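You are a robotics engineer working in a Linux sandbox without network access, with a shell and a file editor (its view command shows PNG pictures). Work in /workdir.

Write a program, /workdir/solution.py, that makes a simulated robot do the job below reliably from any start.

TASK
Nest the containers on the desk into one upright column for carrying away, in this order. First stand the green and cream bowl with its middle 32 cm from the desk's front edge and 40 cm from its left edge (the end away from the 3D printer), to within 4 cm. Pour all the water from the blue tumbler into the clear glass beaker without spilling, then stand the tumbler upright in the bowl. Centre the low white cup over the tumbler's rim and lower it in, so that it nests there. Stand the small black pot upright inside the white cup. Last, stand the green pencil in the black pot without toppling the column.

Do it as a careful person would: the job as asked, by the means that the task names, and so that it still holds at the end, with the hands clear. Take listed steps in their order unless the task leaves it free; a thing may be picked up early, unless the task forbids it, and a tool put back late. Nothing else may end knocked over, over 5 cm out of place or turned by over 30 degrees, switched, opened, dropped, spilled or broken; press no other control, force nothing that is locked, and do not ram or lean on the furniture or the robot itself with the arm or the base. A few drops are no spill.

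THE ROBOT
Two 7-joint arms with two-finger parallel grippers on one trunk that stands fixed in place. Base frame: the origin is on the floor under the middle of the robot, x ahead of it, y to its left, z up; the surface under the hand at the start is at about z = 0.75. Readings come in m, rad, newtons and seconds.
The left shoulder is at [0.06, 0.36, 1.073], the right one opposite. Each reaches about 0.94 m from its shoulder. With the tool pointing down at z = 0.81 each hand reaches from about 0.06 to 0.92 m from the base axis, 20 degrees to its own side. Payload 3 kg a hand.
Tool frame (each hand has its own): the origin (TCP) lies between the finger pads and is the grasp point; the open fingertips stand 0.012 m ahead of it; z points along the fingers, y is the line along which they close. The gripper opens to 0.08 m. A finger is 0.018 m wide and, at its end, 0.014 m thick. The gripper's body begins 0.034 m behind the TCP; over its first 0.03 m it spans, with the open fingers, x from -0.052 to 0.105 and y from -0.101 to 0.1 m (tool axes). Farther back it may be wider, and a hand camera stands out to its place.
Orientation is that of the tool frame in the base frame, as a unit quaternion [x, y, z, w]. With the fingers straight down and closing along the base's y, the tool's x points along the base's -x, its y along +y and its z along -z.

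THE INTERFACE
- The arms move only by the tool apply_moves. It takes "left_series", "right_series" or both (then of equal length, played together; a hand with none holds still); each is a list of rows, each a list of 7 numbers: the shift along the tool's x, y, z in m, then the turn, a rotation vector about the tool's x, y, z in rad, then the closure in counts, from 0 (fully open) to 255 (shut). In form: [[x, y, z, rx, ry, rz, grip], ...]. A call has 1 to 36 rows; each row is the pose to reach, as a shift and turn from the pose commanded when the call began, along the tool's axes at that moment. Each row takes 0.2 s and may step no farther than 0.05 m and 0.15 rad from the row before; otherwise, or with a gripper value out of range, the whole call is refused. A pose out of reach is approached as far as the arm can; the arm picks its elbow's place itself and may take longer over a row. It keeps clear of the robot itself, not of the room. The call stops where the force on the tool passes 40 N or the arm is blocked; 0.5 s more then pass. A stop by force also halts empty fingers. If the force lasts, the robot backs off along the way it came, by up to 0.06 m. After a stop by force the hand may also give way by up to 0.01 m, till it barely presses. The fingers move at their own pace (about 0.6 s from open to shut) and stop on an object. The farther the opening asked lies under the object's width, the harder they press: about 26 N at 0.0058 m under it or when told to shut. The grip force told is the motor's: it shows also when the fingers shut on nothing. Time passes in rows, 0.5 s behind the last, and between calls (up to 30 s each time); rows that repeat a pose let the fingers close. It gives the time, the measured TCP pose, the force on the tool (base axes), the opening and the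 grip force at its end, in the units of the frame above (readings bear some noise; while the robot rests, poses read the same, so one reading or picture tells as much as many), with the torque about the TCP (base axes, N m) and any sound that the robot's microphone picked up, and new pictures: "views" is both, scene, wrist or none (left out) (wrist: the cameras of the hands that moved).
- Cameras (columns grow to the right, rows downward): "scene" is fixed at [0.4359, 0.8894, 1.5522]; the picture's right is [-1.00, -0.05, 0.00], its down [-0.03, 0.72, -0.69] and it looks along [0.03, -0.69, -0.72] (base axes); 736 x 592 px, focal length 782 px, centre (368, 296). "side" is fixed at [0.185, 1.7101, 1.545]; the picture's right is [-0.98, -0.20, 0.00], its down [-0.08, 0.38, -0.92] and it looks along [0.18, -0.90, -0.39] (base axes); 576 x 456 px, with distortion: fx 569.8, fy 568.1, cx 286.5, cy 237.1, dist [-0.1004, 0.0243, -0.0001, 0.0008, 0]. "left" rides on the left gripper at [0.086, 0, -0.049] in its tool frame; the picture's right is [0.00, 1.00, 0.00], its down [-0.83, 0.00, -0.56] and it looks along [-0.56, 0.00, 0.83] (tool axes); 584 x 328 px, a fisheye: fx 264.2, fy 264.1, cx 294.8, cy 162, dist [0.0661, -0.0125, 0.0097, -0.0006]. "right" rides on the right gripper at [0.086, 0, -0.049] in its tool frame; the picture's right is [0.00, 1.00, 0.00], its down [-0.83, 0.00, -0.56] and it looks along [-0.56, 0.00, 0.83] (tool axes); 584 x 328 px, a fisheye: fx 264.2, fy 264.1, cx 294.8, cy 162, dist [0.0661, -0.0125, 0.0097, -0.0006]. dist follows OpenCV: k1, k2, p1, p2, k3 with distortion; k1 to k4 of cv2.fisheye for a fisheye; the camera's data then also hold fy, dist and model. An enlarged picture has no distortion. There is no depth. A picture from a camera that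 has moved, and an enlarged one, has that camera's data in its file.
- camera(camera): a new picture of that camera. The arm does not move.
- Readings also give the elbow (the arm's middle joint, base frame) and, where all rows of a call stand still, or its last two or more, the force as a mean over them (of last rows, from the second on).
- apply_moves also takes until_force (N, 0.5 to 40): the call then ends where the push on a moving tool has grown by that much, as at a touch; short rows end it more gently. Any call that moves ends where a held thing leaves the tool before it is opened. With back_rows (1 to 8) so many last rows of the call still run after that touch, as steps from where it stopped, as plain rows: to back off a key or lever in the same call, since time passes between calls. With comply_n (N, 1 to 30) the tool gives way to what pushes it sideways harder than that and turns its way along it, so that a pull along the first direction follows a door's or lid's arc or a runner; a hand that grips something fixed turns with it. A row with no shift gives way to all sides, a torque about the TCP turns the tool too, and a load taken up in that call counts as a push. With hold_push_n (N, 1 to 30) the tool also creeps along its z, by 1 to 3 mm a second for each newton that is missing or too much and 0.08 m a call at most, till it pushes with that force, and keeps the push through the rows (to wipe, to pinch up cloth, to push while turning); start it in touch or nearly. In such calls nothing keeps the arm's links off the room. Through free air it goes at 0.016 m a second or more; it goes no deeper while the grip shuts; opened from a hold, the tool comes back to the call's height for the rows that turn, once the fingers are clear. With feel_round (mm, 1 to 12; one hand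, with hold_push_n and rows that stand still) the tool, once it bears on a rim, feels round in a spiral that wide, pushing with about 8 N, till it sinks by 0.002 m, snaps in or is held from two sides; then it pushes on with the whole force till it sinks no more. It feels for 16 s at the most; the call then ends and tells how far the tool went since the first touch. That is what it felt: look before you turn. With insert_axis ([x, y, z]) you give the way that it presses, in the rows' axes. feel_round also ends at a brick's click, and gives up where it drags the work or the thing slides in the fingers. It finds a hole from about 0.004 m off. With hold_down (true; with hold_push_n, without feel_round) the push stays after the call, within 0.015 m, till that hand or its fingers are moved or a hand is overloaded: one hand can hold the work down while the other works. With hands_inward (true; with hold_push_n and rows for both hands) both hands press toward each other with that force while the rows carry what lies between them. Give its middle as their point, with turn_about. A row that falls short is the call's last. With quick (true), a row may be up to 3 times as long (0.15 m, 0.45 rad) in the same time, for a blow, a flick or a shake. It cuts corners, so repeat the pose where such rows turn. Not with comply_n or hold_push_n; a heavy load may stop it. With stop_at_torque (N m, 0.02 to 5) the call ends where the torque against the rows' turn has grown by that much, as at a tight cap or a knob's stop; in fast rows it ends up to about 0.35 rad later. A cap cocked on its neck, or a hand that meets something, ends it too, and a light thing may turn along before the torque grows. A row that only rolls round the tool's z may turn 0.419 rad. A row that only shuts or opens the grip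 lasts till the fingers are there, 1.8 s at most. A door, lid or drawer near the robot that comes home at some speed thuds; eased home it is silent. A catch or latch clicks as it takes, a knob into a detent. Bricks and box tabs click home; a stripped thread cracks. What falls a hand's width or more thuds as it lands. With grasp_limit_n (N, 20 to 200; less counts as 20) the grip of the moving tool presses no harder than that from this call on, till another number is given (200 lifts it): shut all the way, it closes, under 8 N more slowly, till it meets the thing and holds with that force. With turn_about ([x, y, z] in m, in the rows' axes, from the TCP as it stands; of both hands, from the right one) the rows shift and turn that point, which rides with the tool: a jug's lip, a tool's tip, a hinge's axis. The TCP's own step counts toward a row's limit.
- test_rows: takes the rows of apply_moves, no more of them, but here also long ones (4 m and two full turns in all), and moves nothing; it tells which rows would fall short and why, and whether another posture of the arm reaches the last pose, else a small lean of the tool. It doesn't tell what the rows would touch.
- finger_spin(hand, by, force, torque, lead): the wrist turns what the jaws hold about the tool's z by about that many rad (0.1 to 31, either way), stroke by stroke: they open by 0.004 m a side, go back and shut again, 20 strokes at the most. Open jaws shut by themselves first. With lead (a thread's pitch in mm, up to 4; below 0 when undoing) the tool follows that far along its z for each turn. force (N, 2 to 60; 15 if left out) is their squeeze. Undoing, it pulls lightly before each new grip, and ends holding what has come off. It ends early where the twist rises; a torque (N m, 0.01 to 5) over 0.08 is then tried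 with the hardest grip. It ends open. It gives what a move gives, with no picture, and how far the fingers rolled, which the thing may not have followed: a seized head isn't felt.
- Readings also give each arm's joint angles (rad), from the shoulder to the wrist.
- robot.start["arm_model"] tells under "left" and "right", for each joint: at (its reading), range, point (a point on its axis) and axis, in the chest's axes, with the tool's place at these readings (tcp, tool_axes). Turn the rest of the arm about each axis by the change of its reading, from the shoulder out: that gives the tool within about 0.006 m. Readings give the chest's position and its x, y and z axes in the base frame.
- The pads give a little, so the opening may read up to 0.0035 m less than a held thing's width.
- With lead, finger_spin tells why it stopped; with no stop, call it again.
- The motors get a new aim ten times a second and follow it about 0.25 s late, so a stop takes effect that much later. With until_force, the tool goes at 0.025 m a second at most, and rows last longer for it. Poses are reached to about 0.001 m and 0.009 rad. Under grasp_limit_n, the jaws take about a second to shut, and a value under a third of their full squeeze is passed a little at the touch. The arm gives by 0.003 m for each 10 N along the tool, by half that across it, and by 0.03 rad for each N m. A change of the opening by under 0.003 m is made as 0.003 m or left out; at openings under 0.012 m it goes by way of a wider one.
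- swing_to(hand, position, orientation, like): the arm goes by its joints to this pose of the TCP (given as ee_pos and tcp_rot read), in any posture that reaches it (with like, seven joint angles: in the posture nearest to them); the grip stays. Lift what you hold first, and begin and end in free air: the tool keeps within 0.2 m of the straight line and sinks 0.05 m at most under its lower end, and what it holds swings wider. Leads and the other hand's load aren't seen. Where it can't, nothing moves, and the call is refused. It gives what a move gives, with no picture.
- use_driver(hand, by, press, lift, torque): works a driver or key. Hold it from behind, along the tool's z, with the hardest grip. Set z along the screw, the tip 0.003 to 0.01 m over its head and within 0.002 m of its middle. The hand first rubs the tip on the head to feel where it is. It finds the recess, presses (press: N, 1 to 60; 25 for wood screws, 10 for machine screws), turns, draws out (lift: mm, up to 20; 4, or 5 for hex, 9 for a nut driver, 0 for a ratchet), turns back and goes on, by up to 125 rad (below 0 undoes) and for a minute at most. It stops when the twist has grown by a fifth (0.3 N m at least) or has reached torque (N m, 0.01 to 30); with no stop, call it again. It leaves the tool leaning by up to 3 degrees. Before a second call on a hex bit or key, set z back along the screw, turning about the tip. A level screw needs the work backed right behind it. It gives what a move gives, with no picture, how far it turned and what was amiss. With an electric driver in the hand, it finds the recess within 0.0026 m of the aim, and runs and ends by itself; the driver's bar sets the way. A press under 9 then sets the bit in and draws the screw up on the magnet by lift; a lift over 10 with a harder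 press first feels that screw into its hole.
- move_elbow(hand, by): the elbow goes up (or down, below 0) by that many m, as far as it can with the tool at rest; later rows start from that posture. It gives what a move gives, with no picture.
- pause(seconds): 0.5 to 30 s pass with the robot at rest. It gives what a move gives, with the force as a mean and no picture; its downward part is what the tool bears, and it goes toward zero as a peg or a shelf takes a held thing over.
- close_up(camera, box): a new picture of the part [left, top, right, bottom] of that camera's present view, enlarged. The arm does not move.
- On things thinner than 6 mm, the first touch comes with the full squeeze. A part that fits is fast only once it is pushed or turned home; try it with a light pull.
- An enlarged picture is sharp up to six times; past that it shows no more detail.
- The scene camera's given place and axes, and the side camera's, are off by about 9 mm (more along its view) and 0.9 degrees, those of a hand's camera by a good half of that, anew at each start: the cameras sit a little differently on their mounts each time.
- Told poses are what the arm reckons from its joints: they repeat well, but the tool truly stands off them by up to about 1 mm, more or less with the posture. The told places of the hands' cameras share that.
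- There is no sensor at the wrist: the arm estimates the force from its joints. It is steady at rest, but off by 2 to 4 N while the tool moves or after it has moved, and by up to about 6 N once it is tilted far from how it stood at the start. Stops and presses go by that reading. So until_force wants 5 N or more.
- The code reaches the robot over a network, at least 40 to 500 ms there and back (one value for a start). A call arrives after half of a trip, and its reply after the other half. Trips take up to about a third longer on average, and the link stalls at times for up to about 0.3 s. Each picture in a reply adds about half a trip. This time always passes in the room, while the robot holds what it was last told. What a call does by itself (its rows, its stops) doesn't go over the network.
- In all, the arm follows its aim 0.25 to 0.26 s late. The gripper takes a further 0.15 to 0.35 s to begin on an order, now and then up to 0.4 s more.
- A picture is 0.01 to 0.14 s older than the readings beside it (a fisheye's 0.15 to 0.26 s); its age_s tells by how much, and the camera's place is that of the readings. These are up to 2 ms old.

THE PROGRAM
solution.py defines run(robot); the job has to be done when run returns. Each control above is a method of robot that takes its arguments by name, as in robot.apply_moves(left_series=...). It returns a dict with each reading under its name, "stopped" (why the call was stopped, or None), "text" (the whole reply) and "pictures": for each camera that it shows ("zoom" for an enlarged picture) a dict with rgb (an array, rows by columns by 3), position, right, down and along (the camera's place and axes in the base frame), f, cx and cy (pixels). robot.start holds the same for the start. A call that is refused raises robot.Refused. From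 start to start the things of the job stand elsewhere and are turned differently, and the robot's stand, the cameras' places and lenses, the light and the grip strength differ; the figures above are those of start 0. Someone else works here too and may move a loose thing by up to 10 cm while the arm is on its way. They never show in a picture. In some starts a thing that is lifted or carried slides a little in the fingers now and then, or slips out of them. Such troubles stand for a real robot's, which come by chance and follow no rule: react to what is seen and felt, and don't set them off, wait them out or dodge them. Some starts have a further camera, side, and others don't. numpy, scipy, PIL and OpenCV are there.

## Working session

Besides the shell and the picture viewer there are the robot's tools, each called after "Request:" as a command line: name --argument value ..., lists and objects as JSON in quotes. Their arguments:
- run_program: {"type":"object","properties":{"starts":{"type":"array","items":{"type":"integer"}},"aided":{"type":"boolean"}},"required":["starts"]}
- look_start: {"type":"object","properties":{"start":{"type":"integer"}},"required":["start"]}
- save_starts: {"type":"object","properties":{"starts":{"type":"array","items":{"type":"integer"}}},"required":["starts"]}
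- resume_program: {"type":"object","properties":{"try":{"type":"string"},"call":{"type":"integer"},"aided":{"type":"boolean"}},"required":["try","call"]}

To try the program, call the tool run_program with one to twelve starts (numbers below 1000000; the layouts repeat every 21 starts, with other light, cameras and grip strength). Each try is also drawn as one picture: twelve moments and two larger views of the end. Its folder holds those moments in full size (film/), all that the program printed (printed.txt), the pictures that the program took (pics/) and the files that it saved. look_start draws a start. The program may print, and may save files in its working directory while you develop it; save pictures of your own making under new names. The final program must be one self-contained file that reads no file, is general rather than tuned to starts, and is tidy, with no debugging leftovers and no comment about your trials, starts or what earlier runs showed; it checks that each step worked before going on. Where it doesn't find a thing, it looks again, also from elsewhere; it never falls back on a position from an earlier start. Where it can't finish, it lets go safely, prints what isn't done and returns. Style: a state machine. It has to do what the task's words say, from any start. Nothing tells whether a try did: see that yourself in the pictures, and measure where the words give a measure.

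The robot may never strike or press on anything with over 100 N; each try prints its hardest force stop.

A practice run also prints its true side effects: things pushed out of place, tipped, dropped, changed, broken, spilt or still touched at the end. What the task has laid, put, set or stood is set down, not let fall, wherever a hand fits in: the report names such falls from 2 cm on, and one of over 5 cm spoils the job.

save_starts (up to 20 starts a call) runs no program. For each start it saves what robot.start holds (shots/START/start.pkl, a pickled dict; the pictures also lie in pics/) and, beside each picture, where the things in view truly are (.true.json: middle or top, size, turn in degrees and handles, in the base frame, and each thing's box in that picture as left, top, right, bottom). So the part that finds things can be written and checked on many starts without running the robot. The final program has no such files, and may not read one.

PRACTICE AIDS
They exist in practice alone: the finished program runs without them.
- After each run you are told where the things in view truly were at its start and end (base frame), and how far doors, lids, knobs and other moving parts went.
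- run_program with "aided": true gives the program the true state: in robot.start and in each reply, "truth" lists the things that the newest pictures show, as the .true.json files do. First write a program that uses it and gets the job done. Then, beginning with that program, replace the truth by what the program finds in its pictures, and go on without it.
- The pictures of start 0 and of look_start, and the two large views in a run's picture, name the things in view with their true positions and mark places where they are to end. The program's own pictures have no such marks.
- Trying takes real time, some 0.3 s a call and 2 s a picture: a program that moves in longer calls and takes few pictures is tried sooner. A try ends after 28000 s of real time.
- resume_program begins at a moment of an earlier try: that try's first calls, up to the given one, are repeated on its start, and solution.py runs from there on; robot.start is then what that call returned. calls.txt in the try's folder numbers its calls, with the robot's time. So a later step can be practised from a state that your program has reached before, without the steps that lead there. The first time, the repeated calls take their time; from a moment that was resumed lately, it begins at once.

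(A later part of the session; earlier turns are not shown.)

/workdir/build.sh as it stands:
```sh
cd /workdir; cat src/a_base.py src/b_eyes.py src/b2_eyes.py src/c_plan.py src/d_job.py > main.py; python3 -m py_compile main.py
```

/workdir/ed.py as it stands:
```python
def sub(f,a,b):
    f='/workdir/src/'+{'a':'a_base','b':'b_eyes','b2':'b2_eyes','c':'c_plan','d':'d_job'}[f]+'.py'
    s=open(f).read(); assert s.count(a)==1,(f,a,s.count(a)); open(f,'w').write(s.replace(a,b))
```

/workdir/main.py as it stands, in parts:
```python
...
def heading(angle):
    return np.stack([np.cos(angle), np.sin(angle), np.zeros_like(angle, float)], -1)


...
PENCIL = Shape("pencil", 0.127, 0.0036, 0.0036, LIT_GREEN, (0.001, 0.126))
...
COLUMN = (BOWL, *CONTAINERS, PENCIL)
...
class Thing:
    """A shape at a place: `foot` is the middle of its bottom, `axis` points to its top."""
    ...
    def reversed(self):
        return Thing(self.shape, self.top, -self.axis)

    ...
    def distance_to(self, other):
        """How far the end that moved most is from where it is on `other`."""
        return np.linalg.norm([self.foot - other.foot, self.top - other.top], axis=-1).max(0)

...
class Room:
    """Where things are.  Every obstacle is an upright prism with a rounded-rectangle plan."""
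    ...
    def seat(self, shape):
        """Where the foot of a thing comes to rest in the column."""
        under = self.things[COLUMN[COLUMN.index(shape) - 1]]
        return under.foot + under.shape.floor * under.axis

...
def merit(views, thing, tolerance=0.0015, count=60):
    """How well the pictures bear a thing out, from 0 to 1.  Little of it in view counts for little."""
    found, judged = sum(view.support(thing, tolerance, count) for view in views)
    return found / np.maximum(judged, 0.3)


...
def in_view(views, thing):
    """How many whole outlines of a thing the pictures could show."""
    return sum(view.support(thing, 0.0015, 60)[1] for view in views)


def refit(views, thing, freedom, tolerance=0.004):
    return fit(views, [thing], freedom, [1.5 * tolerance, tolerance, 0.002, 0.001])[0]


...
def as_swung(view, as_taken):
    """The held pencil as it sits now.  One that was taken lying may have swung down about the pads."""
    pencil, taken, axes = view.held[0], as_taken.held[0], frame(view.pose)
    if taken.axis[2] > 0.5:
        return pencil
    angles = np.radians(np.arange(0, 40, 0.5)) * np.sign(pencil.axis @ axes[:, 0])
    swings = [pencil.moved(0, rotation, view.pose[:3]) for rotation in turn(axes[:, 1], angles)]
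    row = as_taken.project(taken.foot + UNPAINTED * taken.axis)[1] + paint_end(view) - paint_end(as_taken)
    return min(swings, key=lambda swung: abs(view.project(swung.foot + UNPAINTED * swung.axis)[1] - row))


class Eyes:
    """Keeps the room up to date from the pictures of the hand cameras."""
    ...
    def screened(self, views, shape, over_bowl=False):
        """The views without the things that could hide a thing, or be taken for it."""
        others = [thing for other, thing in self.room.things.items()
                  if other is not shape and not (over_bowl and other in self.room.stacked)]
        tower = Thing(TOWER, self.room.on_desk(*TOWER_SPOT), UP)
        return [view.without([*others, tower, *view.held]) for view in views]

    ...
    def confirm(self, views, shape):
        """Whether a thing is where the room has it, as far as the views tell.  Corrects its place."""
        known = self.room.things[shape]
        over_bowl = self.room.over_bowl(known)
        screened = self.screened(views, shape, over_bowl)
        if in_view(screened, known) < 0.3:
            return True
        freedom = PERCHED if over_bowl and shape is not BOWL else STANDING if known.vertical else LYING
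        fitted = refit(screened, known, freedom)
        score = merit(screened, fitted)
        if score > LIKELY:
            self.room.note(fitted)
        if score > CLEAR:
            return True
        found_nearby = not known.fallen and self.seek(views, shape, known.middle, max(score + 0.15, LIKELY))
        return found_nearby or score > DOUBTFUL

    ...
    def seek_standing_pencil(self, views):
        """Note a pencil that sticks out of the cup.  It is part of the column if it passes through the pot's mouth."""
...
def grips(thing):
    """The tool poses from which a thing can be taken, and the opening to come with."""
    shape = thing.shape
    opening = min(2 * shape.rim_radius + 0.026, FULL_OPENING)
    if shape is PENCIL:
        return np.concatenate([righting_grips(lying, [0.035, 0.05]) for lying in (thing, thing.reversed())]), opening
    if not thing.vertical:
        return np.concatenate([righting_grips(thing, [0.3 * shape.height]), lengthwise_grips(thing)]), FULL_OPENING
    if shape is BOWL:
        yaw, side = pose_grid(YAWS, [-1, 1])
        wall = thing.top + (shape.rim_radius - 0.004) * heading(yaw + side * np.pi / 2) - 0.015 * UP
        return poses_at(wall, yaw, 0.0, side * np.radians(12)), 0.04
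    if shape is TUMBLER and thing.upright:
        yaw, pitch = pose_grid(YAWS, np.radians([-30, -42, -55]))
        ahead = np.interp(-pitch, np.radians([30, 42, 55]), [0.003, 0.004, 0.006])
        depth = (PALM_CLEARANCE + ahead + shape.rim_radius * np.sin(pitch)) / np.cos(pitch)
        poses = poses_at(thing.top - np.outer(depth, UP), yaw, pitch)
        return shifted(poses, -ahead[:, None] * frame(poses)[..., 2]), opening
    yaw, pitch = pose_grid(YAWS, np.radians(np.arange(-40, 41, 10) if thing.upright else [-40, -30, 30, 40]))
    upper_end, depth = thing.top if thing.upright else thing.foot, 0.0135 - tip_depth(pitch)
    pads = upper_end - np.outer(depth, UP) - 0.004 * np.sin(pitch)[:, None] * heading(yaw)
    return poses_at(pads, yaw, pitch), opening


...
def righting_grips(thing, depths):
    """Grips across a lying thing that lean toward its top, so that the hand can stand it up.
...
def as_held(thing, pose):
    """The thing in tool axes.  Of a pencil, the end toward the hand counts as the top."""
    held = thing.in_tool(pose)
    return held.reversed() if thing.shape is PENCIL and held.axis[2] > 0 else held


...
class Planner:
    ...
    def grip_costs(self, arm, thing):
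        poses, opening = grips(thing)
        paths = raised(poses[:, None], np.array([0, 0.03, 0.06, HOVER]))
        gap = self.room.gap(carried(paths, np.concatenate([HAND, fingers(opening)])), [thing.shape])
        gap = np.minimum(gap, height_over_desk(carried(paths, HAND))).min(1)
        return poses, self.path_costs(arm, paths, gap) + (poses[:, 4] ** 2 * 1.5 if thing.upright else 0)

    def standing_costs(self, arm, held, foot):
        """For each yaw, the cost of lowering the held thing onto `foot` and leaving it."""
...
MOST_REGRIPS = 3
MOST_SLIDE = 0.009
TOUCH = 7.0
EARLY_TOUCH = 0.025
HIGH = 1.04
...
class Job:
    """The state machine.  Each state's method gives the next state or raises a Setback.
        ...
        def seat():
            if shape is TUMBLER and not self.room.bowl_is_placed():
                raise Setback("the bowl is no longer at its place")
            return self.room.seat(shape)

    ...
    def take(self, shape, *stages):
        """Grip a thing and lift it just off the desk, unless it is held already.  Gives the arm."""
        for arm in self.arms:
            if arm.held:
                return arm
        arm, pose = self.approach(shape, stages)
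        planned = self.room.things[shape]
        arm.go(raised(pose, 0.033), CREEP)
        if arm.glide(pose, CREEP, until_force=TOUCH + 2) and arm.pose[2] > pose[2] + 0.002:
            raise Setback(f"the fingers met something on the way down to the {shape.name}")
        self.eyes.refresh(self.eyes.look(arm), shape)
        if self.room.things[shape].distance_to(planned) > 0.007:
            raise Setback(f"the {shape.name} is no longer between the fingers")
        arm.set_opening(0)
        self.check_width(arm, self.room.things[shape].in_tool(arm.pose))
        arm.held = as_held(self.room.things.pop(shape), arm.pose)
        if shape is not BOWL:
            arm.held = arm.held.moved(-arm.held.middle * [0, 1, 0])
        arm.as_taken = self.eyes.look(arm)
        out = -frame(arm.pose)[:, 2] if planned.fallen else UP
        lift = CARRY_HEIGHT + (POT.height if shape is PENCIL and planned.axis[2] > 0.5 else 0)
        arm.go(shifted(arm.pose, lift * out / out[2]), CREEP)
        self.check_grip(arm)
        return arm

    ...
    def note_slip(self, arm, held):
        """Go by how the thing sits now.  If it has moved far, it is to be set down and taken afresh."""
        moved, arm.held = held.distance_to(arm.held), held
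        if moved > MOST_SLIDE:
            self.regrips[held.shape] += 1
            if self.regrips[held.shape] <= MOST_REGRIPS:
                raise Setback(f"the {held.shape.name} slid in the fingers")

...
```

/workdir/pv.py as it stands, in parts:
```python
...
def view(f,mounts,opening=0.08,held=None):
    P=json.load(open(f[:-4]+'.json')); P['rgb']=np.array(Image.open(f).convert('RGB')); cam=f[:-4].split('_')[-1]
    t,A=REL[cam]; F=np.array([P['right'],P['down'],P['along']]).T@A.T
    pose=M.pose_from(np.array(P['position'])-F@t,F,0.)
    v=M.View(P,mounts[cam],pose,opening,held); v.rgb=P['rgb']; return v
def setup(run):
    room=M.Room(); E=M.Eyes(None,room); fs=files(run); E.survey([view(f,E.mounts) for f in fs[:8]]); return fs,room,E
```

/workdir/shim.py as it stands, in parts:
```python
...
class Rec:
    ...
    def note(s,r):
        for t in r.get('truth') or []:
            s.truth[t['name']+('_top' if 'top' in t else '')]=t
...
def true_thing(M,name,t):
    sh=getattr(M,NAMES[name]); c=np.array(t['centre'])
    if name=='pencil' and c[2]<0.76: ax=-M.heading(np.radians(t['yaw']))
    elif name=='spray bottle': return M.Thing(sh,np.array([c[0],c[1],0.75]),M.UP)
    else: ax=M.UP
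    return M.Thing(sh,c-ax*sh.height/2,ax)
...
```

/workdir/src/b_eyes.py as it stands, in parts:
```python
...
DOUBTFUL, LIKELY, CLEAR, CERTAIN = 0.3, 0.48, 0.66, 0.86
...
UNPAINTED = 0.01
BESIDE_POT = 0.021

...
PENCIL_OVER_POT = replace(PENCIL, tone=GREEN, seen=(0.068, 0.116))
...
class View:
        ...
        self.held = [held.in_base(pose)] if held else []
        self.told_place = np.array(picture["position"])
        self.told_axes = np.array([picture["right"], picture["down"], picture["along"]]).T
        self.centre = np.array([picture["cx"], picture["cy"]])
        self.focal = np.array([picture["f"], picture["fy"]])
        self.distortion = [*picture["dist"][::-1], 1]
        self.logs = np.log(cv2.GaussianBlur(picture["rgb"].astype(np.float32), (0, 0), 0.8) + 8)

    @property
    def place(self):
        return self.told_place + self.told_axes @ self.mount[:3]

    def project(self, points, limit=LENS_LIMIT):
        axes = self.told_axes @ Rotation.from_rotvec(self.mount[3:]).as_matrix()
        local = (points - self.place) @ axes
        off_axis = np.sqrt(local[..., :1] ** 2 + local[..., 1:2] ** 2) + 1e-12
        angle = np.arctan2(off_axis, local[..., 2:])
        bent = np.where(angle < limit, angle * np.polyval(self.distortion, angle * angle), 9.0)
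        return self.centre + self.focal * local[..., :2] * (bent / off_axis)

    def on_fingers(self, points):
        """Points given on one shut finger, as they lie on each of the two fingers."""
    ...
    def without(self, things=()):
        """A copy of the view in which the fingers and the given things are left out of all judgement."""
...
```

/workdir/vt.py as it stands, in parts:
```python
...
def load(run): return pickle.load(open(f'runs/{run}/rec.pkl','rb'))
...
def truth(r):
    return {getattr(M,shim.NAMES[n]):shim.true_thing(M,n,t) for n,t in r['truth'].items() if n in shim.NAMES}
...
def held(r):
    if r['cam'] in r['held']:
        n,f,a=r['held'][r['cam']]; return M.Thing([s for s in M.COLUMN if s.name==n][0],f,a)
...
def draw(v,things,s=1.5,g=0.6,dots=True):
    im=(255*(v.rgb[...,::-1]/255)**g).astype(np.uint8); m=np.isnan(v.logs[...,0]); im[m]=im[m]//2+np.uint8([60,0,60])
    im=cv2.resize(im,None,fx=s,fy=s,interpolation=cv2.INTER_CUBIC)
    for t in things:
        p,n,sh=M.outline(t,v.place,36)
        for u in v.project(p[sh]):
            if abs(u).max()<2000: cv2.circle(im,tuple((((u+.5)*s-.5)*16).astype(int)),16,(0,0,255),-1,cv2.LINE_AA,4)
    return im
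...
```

```bash
cd /workdir; sed -n '/^STAND_PENCIL/,$p' runs/027_start315/log.txt | grep -v "survey [lr] n\|park" | sed -E 's/\| bow.* pot (\S+) pen (\S+).*/pen \2/; s/ q=\[[^]]*\]//; s/ +/ /g' | cut -c1-170 | sed -n 8,75p; echo ======; sed -n '/^INSPECT/,$p' runs/027_start404/log.txt | grep -v "survey [lr] n\|park" | sed -E 's/\| bow.* pot (\S+) pen (\S+).*/pen \2/; s/ q=\[[^]]*\]//; s/ +/ /g' | cut -c1-170 | head -60 | grep -v "in column\|corner"
```

```text
 eyes pic44 pencil m=0.97 iv=0.92 pen [0,1,0]
 #126 t=271.6 set_opening<take<stack l n=3 p=[0.582, -0.109, 0.765] w=0.0064 ypr=[-108.0, 15.0, -0.0]
 #128 t=273.7 take<stack l n=5 p=[0.581, -0.109, 0.784] w=0.0064 ypr=[-108.0, 15.0, -0.0] heldErr=[-1.0, -0.0, -0.0] tilt=33
 slide 0.0
 SWING 5.0
 #130 t=275.9 travel<put<stack l n=5 p=[0.582, -0.109, 0.765] w=0.0064 ypr=[-108.0, 15.0, -0.0] heldErr=[-1.0, -0.0, 0.0] tilt=33
 #131 t=277.6 set_opening<travel<put l n=3 p=[0.582, -0.109, 0.765] w=0.0204 ypr=[-108.0, 15.0, -0.0] heldErr=[-1.0, -0.0, 0.0] tilt=30
 #132 t=279.3 travel<put<stack l n=5 p=[0.583, -0.108, 0.765] w=0.0205 ypr=[-108.0, 15.0, -0.0] heldErr=[0.0, -1.0, 2.0] tilt=30
 #133 t=281.0 set_opening<travel<put l n=3 p=[0.583, -0.109, 0.765] w=0.0064 ypr=[-108.0, 20.0, 0.0] heldErr=[0.0, -1.0, 2.0] tilt=23
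 #134 t=283.6 travel<put<stack l n=9 p=[0.582, -0.108, 0.815] w=0.0064 ypr=[-108.0, 20.0, 0.0] heldErr=[0.0, 0.0, 1.0] tilt=22
 #135 t=285.4 travel<put<stack l n=5 p=[0.581, -0.108, 0.815] w=0.0064 ypr=[-108.0, 20.0, -0.0] heldErr=[0.0, 0.0, 2.0] tilt=23
 #136 t=290.6 travel<put<stack l n=23 p=[0.662, 0.09, 0.964] w=0.0057 ypr=[-107.0, 15.0, 0.0] heldErr=[1.0, 1.0, 3.0] tilt=95
 swung 9.0 296.9 283.3
 setback: the pencil slid in the fingers
RECOVER
 #138 t=292.6 let_go<recover l n=0 p=[0.662, 0.09, 0.964] w=0.0057 ypr=[-120.0, -75.0, -1.0] heldErr=[-0.0, 1.0, 2.0] tilt=95
 #139 t=300.2 set_down<let_go<recover l n=33 p=[0.582, -0.109, 0.794] w=0.0057 ypr=[-120.0, -75.0, -1.0] heldErr=[-1.0, -1.0, 2.0] tilt=5
 #140 t=302.4 set_down<let_go<recover l n=7 p=[0.583, -0.108, 0.766] w=0.0056 ypr=[-108.0, 15.0, -0.0] heldErr=[-0.0, -0.0, 2.0] tilt=0
 !! stopped in row 7 (left hand): the force on the tool changed by as much as was asked; the commanded pose now lies on the row's line, as far along as the tool got
 #141 t=304.1 set_opening<release<set_down l n=3 p=[0.583, -0.108, 0.766] w=0.0237 ypr=[-108.0, 15.0, -0.0]
 #142 t=307.4 release<set_down<let_go l n=13 p=[0.587, -0.095, 0.844] w=0.0237 ypr=[-108.0, 15.0, -0.0]
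 #143 t=309.3 release<set_down<let_go l n=6 p=[0.587, -0.096, 0.9] w=0.0237 ypr=[-108.0, 15.0, -0.0]
SURVEY
 in column? tumbler True
 in column? cup True
 in column? pot True
 eyes standing pencil in=False pen -
 eyes survey bow [-1,0,-1] tum [0,0,-1] bea [-1,2,0] cup [0,0,0] pot [0,0,0] pen [1,0,0] spr [1,0,0]
 corner [0.351 0.499 0.75 ] [ 0.001 -0.001 0. ] stacked ['bowl', 'tumbler', 'cup', 'pot']
STAND_PENCIL
 #165 t=374.7 travel<approach<take l n=26 p=[0.588, -0.091, 0.867] w=0.0334 ypr=[29.0, -1.0, 0.0]
 eyes pic56 pencil m=0.97 iv=0.98 pen [0,0,0]
 #167 t=377.0 approach<take<stack l n=6 p=[0.586, -0.092, 0.804] w=0.0334 ypr=[72.0, -35.0, 0.0]
 eyes pic57 pencil m=0.96 iv=1.00 pen [0,0,0]
 #169 t=378.6 take<stack l n=3 p=[0.585, -0.093, 0.798] w=0.0334 ypr=[72.0, -35.0, 0.0]
 #170 t=380.9 take<stack l n=7 p=[0.586, -0.092, 0.766] w=0.0334 ypr=[73.0, -35.0, -0.0]
 eyes pic58 pencil m=0.98 iv=0.91 pen [1,2,0]
 #172 t=383.1 set_opening<take<stack l n=3 p=[0.586, -0.092, 0.766] w=0.0065 ypr=[72.0, -35.0, 0.0]
 #174 t=385.1 take<stack l n=5 p=[0.586, -0.093, 0.786] w=0.0065 ypr=[72.0, -35.0, 0.0] heldErr=[2.0, 1.0, 1.0] tilt=30
 slide 0.0
 #176 t=390.8 travel<put<stack l n=21 p=[0.585, 0.025, 0.85] w=0.0065 ypr=[72.0, -35.0, 0.0] heldErr=[-2.0, 0.0, 5.0] tilt=61
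 #177 t=395.6 travel<put<stack l n=21 p=[0.662, 0.112, 0.978] w=0.0065 ypr=[-2.0, 10.0, 0.0] heldErr=[-1.0, -0.0, 5.0] tilt=99
 swung 9.0 65.9 79.3
 setback: the pencil slid in the fingers
RECOVER
 #179 t=397.6 let_go<recover l n=0 p=[0.662, 0.112, 0.978] w=0.0065 ypr=[-75.0, 55.0, 0.0] heldErr=[1.0, 0.0, 4.0] tilt=99
 #180 t=404.5 set_down<let_go<recover l n=31 p=[0.557, 0.039, 0.855] w=0.0 ypr=[-75.0, 55.0, 0.0] heldErr=[-9.0, -32.0, 72.0] tilt=157
 !! stopped in row 30 (left hand): the held thing left the tool; the commanded pose is now the measured one
 setback: the left arm stopped: stopped in row 30 (left hand): the held thing left the tool; the commanded pose is now the measured one
RECOVER
 #181 t=406.2 let_go<recover l n=0 p=[0.557, 0.039, 0.855] w=0.0 ypr=[-4.0, 11.0, -0.0] heldErr=[-10.0, -31.0, 73.0] tilt=150
 #182 t=408.1 let_go<recover l n=6 p=[0.556, 0.04, 0.915] w=0.0 ypr=[-4.0, 11.0, -0.0]
SURVEY
 in column? tumbler True
 in column? cup True
 in column? pot True
 eyes standing pencil in=False pen -
 eyes survey bow [-1,0,-1] tum [0,0,-1] bea [-1,2,0] cup [0,0,0] pot [0,0,0] pen [-1,-1,0] spr [1,0,0]
 corner [0.351 0.499 0.75 ] [ 0.001 -0.001 0. ] stacked ['bowl', 'tumbler', 'cup', 'pot']
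STAND_PENCIL
 #204 t=470.8 travel<approach<take l n=24 p=[0.567, -0.024, 0.865] w=0.0335 ypr=[28.0, -0.0, -0.0]
 eyes pic70 pencil m=0.96 iv=1.00 pen [-1,1,0]
 #206 t=473.0 approach<take<stack l n=6 p=[0.566, -0.022, 0.804] w=0.0335 ypr=[-97.0, -35.0, -0.0]
 eyes pic71 pencil m=0.93 iv=1.00 pen [-1,1,0]
 #208 t=474.6 take<stack l n=3 p=[0.566, -0.023, 0.798] w=0.0335 ypr=[-98.0, -35.0, 0.0]
 #209 t=477.0 take<stack l n=7 p=[0.565, -0.023, 0.766] w=0.0335 ypr=[-97.0, -35.0, 0.0]
 eyes pic72 pencil m=0.96 iv=0.91 pen [-1,-1,0]
 #211 t=479.2 set_opening<take<stack l n=3 p=[0.565, -0.023, 0.766] w=0.0065 ypr=[-97.0, -35.0, -0.0]
======
INSPECT
 #170 t=347.4 travel<inspect l n=18 p=[0.601, 0.089, 1.03] w=0.0801 ypr=[-120.0, -75.0, 0.0]
 eyes pic60 bowl m=0.98 iv=1.00 pen [5,31,15]
 #172 t=351.6 travel<inspect l n=17 p=[0.602, 0.012, 1.029] w=0.0801 ypr=[-50.0, 0.0, 0.0]
 eyes pic61 bowl m=0.97 iv=0.93 pen [5,30,15]
 eyes standing pencil in=False m=0.86 off=35.6 lean=40 true tilt=110 pen [2,-1,0]
 setback: the column is not seen whole
RECOVER
 #174 t=354.4 let_go<recover l n=0 p=[0.602, 0.012, 1.029] w=0.0801 ypr=[50.0, 0.0, -0.0]
 #175 t=356.1 let_go<recover l n=6 p=[0.601, 0.012, 1.089] w=0.0801 ypr=[50.0, 0.0, -0.0]
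SURVEY
 eyes survey bow [0,-1,-1] tum [2,1,-1] bea [2,-4,0] cup [2,0,-7] pot [-2,-1,-8] pen [0,-1,0] spr [0,-3,0]
STAND_PENCIL
 #194 t=395.7 travel<approach<take r n=13 p=[0.64, -0.002, 0.984] w=0.033 ypr=[175.0, -14.0, -0.0]
 eyes pic70 pencil m=0.00 iv=0.00 pen [0,-1,1]
 #196 t=397.6 approach<take<stack r n=6 p=[0.64, -0.001, 0.924] w=0.033 ypr=[116.0, 25.0, -0.0]
 eyes pic71 pencil m=0.61 iv=0.18 pen [1,-3,0]
 #198 t=399.1 take<stack r n=3 p=[0.641, -0.002, 0.918] w=0.033 ypr=[116.0, 25.0, 0.0]
 #199 t=401.2 take<stack r n=7 p=[0.642, -0.004, 0.885] w=0.033 ypr=[116.0, 25.0, -0.0]
 setback: the pencil is not where it was
RECOVER
 #201 t=403.1 let_go<recover l n=0 p=[0.242, 0.621, 1.172] w=0.0801 ypr=[29.0, -0.0, -0.0]
 #202 t=404.9 let_go<recover r n=6 p=[0.641, -0.004, 0.945] w=0.033 ypr=[116.0, 25.0, 0.0]
SURVEY
 eyes survey bow [0,-1,-1] tum [2,2,-1] bea [0,-4,0] cup [2,1,-7] pot [-2,0,-8] pen [0,-1,0] spr [0,-2,0]
STAND_PENCIL
 #224 t=456.0 travel<approach<take r n=13 p=[0.64, -0.002, 0.985] w=0.0333 ypr=[175.0, -14.0, 0.0]
 eyes pic81 pencil m=0.00 iv=0.00 pen [0,-1,2]
 #226 t=457.9 approach<take<stack r n=6 p=[0.639, -0.0, 0.924] w=0.0333 ypr=[116.0, 25.0, -0.0]
 eyes pic82 pencil m=0.60 iv=0.18 pen [1,-3,0]
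 #228 t=459.4 take<stack r n=3 p=[0.641, -0.003, 0.918] w=0.0333 ypr=[116.0, 25.0, -0.0]
 #229 t=461.6 take<stack r n=7 p=[0.64, -0.003, 0.884] w=0.0333 ypr=[116.0, 25.0, -0.0]
 setback: the pencil is not where it was
RECOVER
 #231 t=463.5 let_go<recover l n=0 p=[0.24, 0.62, 1.171] w=0.0801 ypr=[29.0, -0.0, -0.0]
 #232 t=465.3 let_go<recover r n=6 p=[0.641, -0.003, 0.945] w=0.0333 ypr=[116.0, 25.0, 0.0]
SURVEY
 eyes survey bow [0,-1,-1] tum [2,2,-1] bea [1,-4,0] cup [2,1,-7] pot [-2,0,-8] pen [0,-1,0] spr [0,-2,0]
STAND_PENCIL
 #254 t=516.7 travel<approach<take r n=13 p=[0.64, -0.003, 0.985] w=0.033 ypr=[175.0, -14.0, 0.0]
 eyes pic92 pencil m=0.00 iv=0.00 pen [0,-2,1]
 #256 t=518.6 approach<take<stack r n=6 p=[0.64, -0.001, 0.923] w=0.033 ypr=[116.0, 25.0, -0.0]
 eyes pic93 pencil m=0.59 iv=0.18 pen [2,-3,0]
 #258 t=520.1 take<stack r n=3 p=[0.641, -0.004, 0.918] w=0.033 ypr=[116.0, 25.0, 0.0]
 #259 t=522.4 take<stack r n=7 p=[0.641, -0.003, 0.886] w=0.033 ypr=[116.0, 25.0, 0.0]
```

```bash
cd /workdir; cat > t45.py <<'E'
import numpy as np,cv2,main as M,vt,pickle,os
if not os.path.exists('t45.pkl'):
    D=[]
    for n in (400,402,404,411):
        rec,room,E=vt.setup(f'027_start{n}')
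        k=[i for i,r in enumerate(rec) if 'inspect' in r['stack']][:2]
        T=vt.truth(rec[k[1]]); room.things={s:t for s,t in T.items() if s is not M.PENCIL}; room.stacked=list(M.COLUMN[:4])
        E.seek_standing_pencil([vt.view(rec[i],E.mounts) for i in k])
        vs=[vt.view(rec[i],E.mounts) for i in range(k[1]+9,k[1]+12)]
        D.append((n,room.corner,room.desk_axes,{s.name:(t.foot,t.axis) for s,t in room.things.items()},vs))
    pickle.dump(D,open('t45.pkl','wb'))
rows=[]
for n,c,ax,th,vs in pickle.load(open('t45.pkl','rb')):
    room=M.Room(); room.corner,room.desk_axes=c,ax; S={s.name:s for s in(*M.COLUMN,M.BEAKER,M.BOTTLE)}
    room.things={S[k]:M.Thing(S[k],*v) for k,v in th.items()}; room.stacked=list(M.COLUMN[:4]); E=M.Eyes(None,room); p=room.things[M.PENCIL]
    rows.append(np.hstack([vt.draw(v.without(),[p],s=1) for v in vs]))
    for v in vs:
        sc=E.screened([v],M.PENCIL,True); o=[]
        for sh in (M.PENCIL,M.replace(M.PENCIL,tone=M.GREEN),M.PENCIL_OVER_POT):
            q=M.replace(p,shape=sh); f=M.refit(sc,q,M.PERCHED); o.append(f'iv {M.in_view(sc,q):.2f} m {M.merit(sc,f):.2f} d {f.distance_to(p)*1000:.0f}')
        print(n,' | '.join(o))
cv2.imwrite('o.png',np.vstack(rows))
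E
python3 t45.py; ls shots | head -30 | tr '\n' ' '
```

```text
400 iv 1.00 m 0.66 d 4 | iv 1.00 m 0.51 d 8 | iv 1.00 m 0.76 d 7
400 iv 1.00 m 0.67 d 3 | iv 1.00 m 0.57 d 7 | iv 1.00 m 0.94 d 8
400 iv 0.81 m 0.51 d 6 | iv 0.81 m 0.65 d 6 | iv 0.71 m 0.88 d 7
402 iv 1.00 m 0.75 d 2 | iv 1.00 m 0.65 d 4 | iv 1.00 m 0.92 d 3
402 iv 1.00 m 0.79 d 3 | iv 1.00 m 0.65 d 4 | iv 1.00 m 0.92 d 4
402 iv 0.81 m 0.73 d 3 | iv 0.81 m 0.75 d 3 | iv 0.74 m 0.87 d 3
404 iv 1.00 m 0.57 d 6 | iv 1.00 m 0.24 d 1 | iv 1.00 m 0.25 d 2
404 iv 1.00 m 0.63 d 6 | iv 1.00 m 0.44 d 4 | iv 1.00 m 0.69 d 5
404 iv 0.82 m 0.24 d 4 | iv 0.82 m 0.55 d 3 | iv 0.75 m 0.92 d 4
411 iv 1.00 m 0.78 d 5 | iv 1.00 m 0.61 d 5 | iv 1.00 m 0.91 d 5
411 iv 1.00 m 0.83 d 7 | iv 1.00 m 0.68 d 5 | iv 1.00 m 0.92 d 6
411 iv 0.84 m 0.78 d 5 | iv 0.84 m 0.72 d 4 | iv 0.81 m 0.87 d 5
0 1 10 11 12 13 14 15 16 17 18 19 2 20 21 22 23 24 25 26 27 28 29 3 30 31 32 33 34 35 
```

View /workdir/o.png

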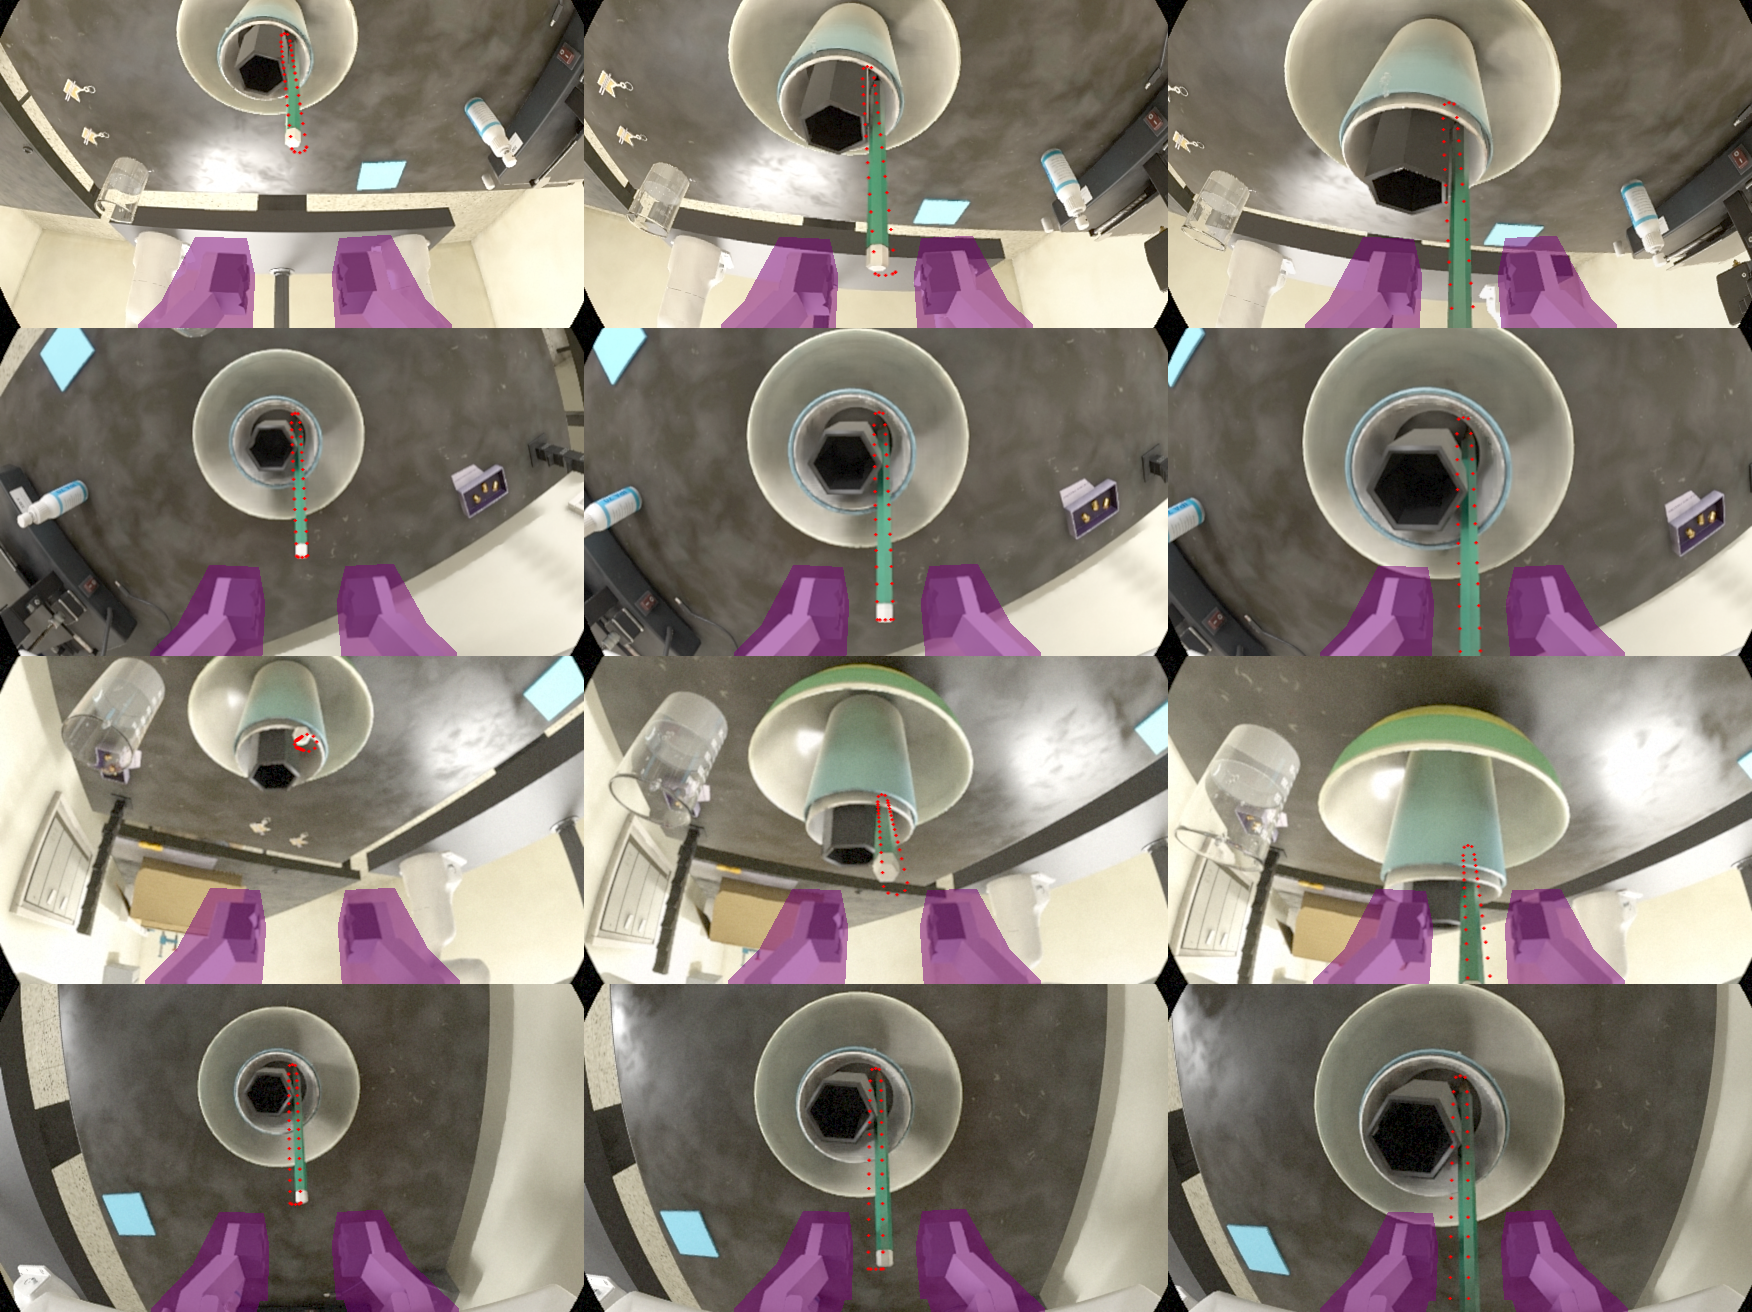

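```bash
cd /workdir; cat > e3.py <<'E'
from ed import sub
sub('b','BESIDE_POT = 0.021','BESIDE_POT = 0.02')
sub('a','''    @property
    def fallen(self):''','''    @property
    def stands(self):
        return self.axis[..., 2] > 0.5

    @property
    def fallen(self):''')
sub('b2','if taken.axis[2] > 0.5:','if taken.stands:')
sub('d','planned.axis[2] > 0.5','planned.stands')
sub('b2','''        screened = self.screened(views, shape, over_bowl)
        if in_view(screened, known) < 0.3:''','''        screened = self.screened(views, shape, over_bowl)
        if shape is PENCIL and known.stands:
            known = replace(known, shape=PENCIL_OVER_POT)
        if in_view(screened, known) < 0.3:''')
sub('b2','''        if score > LIKELY:
            self.room.note(fitted)
''','''        if score > LIKELY:
            self.room.note(replace(fitted, shape=shape))
''')
sub('c','''        return np.concatenate([righting_grips(lying, [0.035, 0.05]) for lying in (thing, thing.reversed())]), opening
''','''        poses = np.concatenate([righting_grips(lying, [0.035, 0.05]) for lying in (thing, thing.reversed())])
        return poses[poses[:, 4] < 0] if thing.stands else poses, opening  # a standing one is not to be seen end-on
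''')
sub('d','''MOST_SLIDE = 0.009
''','''MOST_SLIDE = 0.009
MOST_SWING = 0.02
''')
sub('d','''        if moved > MOST_SLIDE:
''','''        if moved > (MOST_SWING if held.shape is PENCIL else MOST_SLIDE):
''')
E
python3 e3.py; sh build.sh; cat > t46.py <<'E'
import pickle,json,glob,numpy as np,main as M,shim
class R: pass
for n in range(21):
    r=R(); r.start=pickle.load(open(f'shots/{n}/start.pkl','rb')); job=M.Job(r); room=job.room
    T={}
    for f in glob.glob(f'shots/{n}/**/*.true.json',recursive=True):
        d=json.load(open(f))
        for t in (d if isinstance(d,list) else d.get('things',d.get('truth'))): T[t['name']+('_top' if 'top' in t else '')]=t
    top=np.array(T['black desk top_top']['top']); room.corner=top+[-.3,.38,0]
    g=top+[.02,-.02,0]
    room.things={M.BOWL:M.Thing(M.BOWL,g,M.UP),M.BEAKER:shim.true_thing(M,'lab beaker',T['lab beaker']),
      M.BOTTLE:M.Thing(M.BOTTLE,top+[-.072,-.31,0],M.UP)}
    room.stacked=[M.BOWL]
    for s in M.CONTAINERS: room.things[s]=M.Thing(s,room.seat(s),M.UP); room.stacked.append(s)
    ax=-M.heading(np.radians(-108)); pen=M.Thing(M.PENCIL,top+[-.073,-.244,.0036]-ax*.0635,ax); room.things[M.PENCIL]=pen
    o=[]
    for arm in job.arms:
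        poses,costs=job.planner.grip_costs(arm,pen); best={}
        for p,c in zip(poses,costs):
            if np.isfinite(c):
                h=M.as_held(pen,p); c+=(job.planner.standing_costs(arm,h,room.seat(M.PENCIL))+M.TURN_COST*abs(M.YAWS-p[3])).min()+.1*abs(p[3])
                k=round(np.degrees(p[4])); best[k]=min(best.get(k,99),c)
        o.append(arm.side[0]+' '+' '.join(f'{k}:{c:.1f}' for k,c in sorted(best.items()) if c<9))
    print(n,top[:2],' | '.join(o))
E
python3 t46.py
```

```text
0 [0.65 0.12] l -45:4.0 -35:2.9 -25:6.3 15:2.7 25:3.0 | r -45:3.7 -35:3.2 -25:6.9 15:6.1 25:5.6
1 [0.65 0.02] l -45:4.0 -35:3.0 -25:6.6 15:2.9 25:3.2 | r -45:3.4 -35:2.5 -25:5.7
2 [0.6  0.07] l -45:4.0 -35:2.9 -25:6.4 15:2.7 25:3.0 | r -45:3.8 -35:3.3 -25:7.4 25:6.5
3 [0.6  0.12] l -45:4.5 -35:3.7 -25:6.3 15:2.7 25:3.4 | r -45:4.2 -35:4.6 15:5.9 25:5.2
4 [0.65 0.02] l -45:4.0 -35:3.0 -25:6.6 15:2.9 25:3.2 | r -45:3.4 -35:2.5 -25:5.7
5 [0.6  0.07] l -45:4.0 -35:2.9 -25:6.4 15:2.7 25:3.0 | r -45:3.8 -35:3.3 -25:7.4 25:6.5
6 [0.7  0.07] l -45:4.0 -35:3.0 -25:6.5 15:2.9 25:3.2 | r -45:3.5 -35:2.5 -25:5.9
7 [0.65 0.02] l -45:4.0 -35:3.0 -25:6.6 15:2.9 25:3.2 | r -45:3.4 -35:2.5 -25:5.7
8 [0.7  0.12] l -45:4.0 -35:2.9 -25:6.3 15:2.8 25:3.0 | r -45:3.7 -35:2.8 -25:6.4 15:6.7 25:6.3
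9 [0.7  0.12] l -45:4.0 -35:2.9 -25:6.3 15:2.8 25:3.0 | r -45:3.7 -35:2.8 -25:6.4 15:6.7 25:6.3
10 [0.6  0.07] l -45:4.0 -35:2.9 -25:6.4 15:2.7 25:3.0 | r -45:3.8 -35:3.3 -25:7.4 25:6.5
11 [0.65 0.12] l -45:4.0 -35:2.9 -25:6.3 15:2.7 25:3.0 | r -45:3.7 -35:3.2 -25:6.9 15:6.1 25:5.6
12 [0.65 0.12] l -45:4.0 -35:3.0 -25:6.3 15:2.7 25:3.0 | r -45:3.7 -35:3.2 -25:6.9 15:6.1 25:5.6
13 [0.6  0.07] l -45:4.0 -35:2.9 -25:6.4 15:2.7 25:3.0 | r -45:3.8 -35:3.3 -25:7.4 25:6.5
14 [0.7  0.02] l -45:4.1 -35:3.3 -25:6.6 15:3.7 25:3.5 | r -45:3.4 -35:2.4 -25:5.7
15 [0.6  0.12] l -45:3.9 -35:2.8 -25:6.3 15:2.7 25:2.9 | r -45:4.1 -35:4.6 15:5.9 25:5.2
16 [0.65 0.02] l -45:4.0 -35:3.1 -25:6.6 15:2.9 25:3.2 | r -45:3.4 -35:2.5 -25:5.7
17 [0.65 0.07] l -45:4.0 -35:2.9 -25:6.4 15:2.8 25:3.0 | r -45:3.6 -35:2.8 -25:6.5 25:7.1
18 [0.7  0.07] l -45:4.0 -35:3.1 -25:6.5 15:2.9 25:3.2 | r -45:3.5 -35:2.5 -25:5.9
19 [0.7  0.02] l -45:4.1 -35:3.3 -25:6.6 15:3.7 25:3.5 | r -45:3.4 -35:2.4 -25:5.7
20 [0.7  0.12] l -45:4.0 -35:2.9 -25:6.3 15:2.8 25:3.0 | r -45:3.7 -35:2.8 -25:6.4 15:6.7 25:6.3
```

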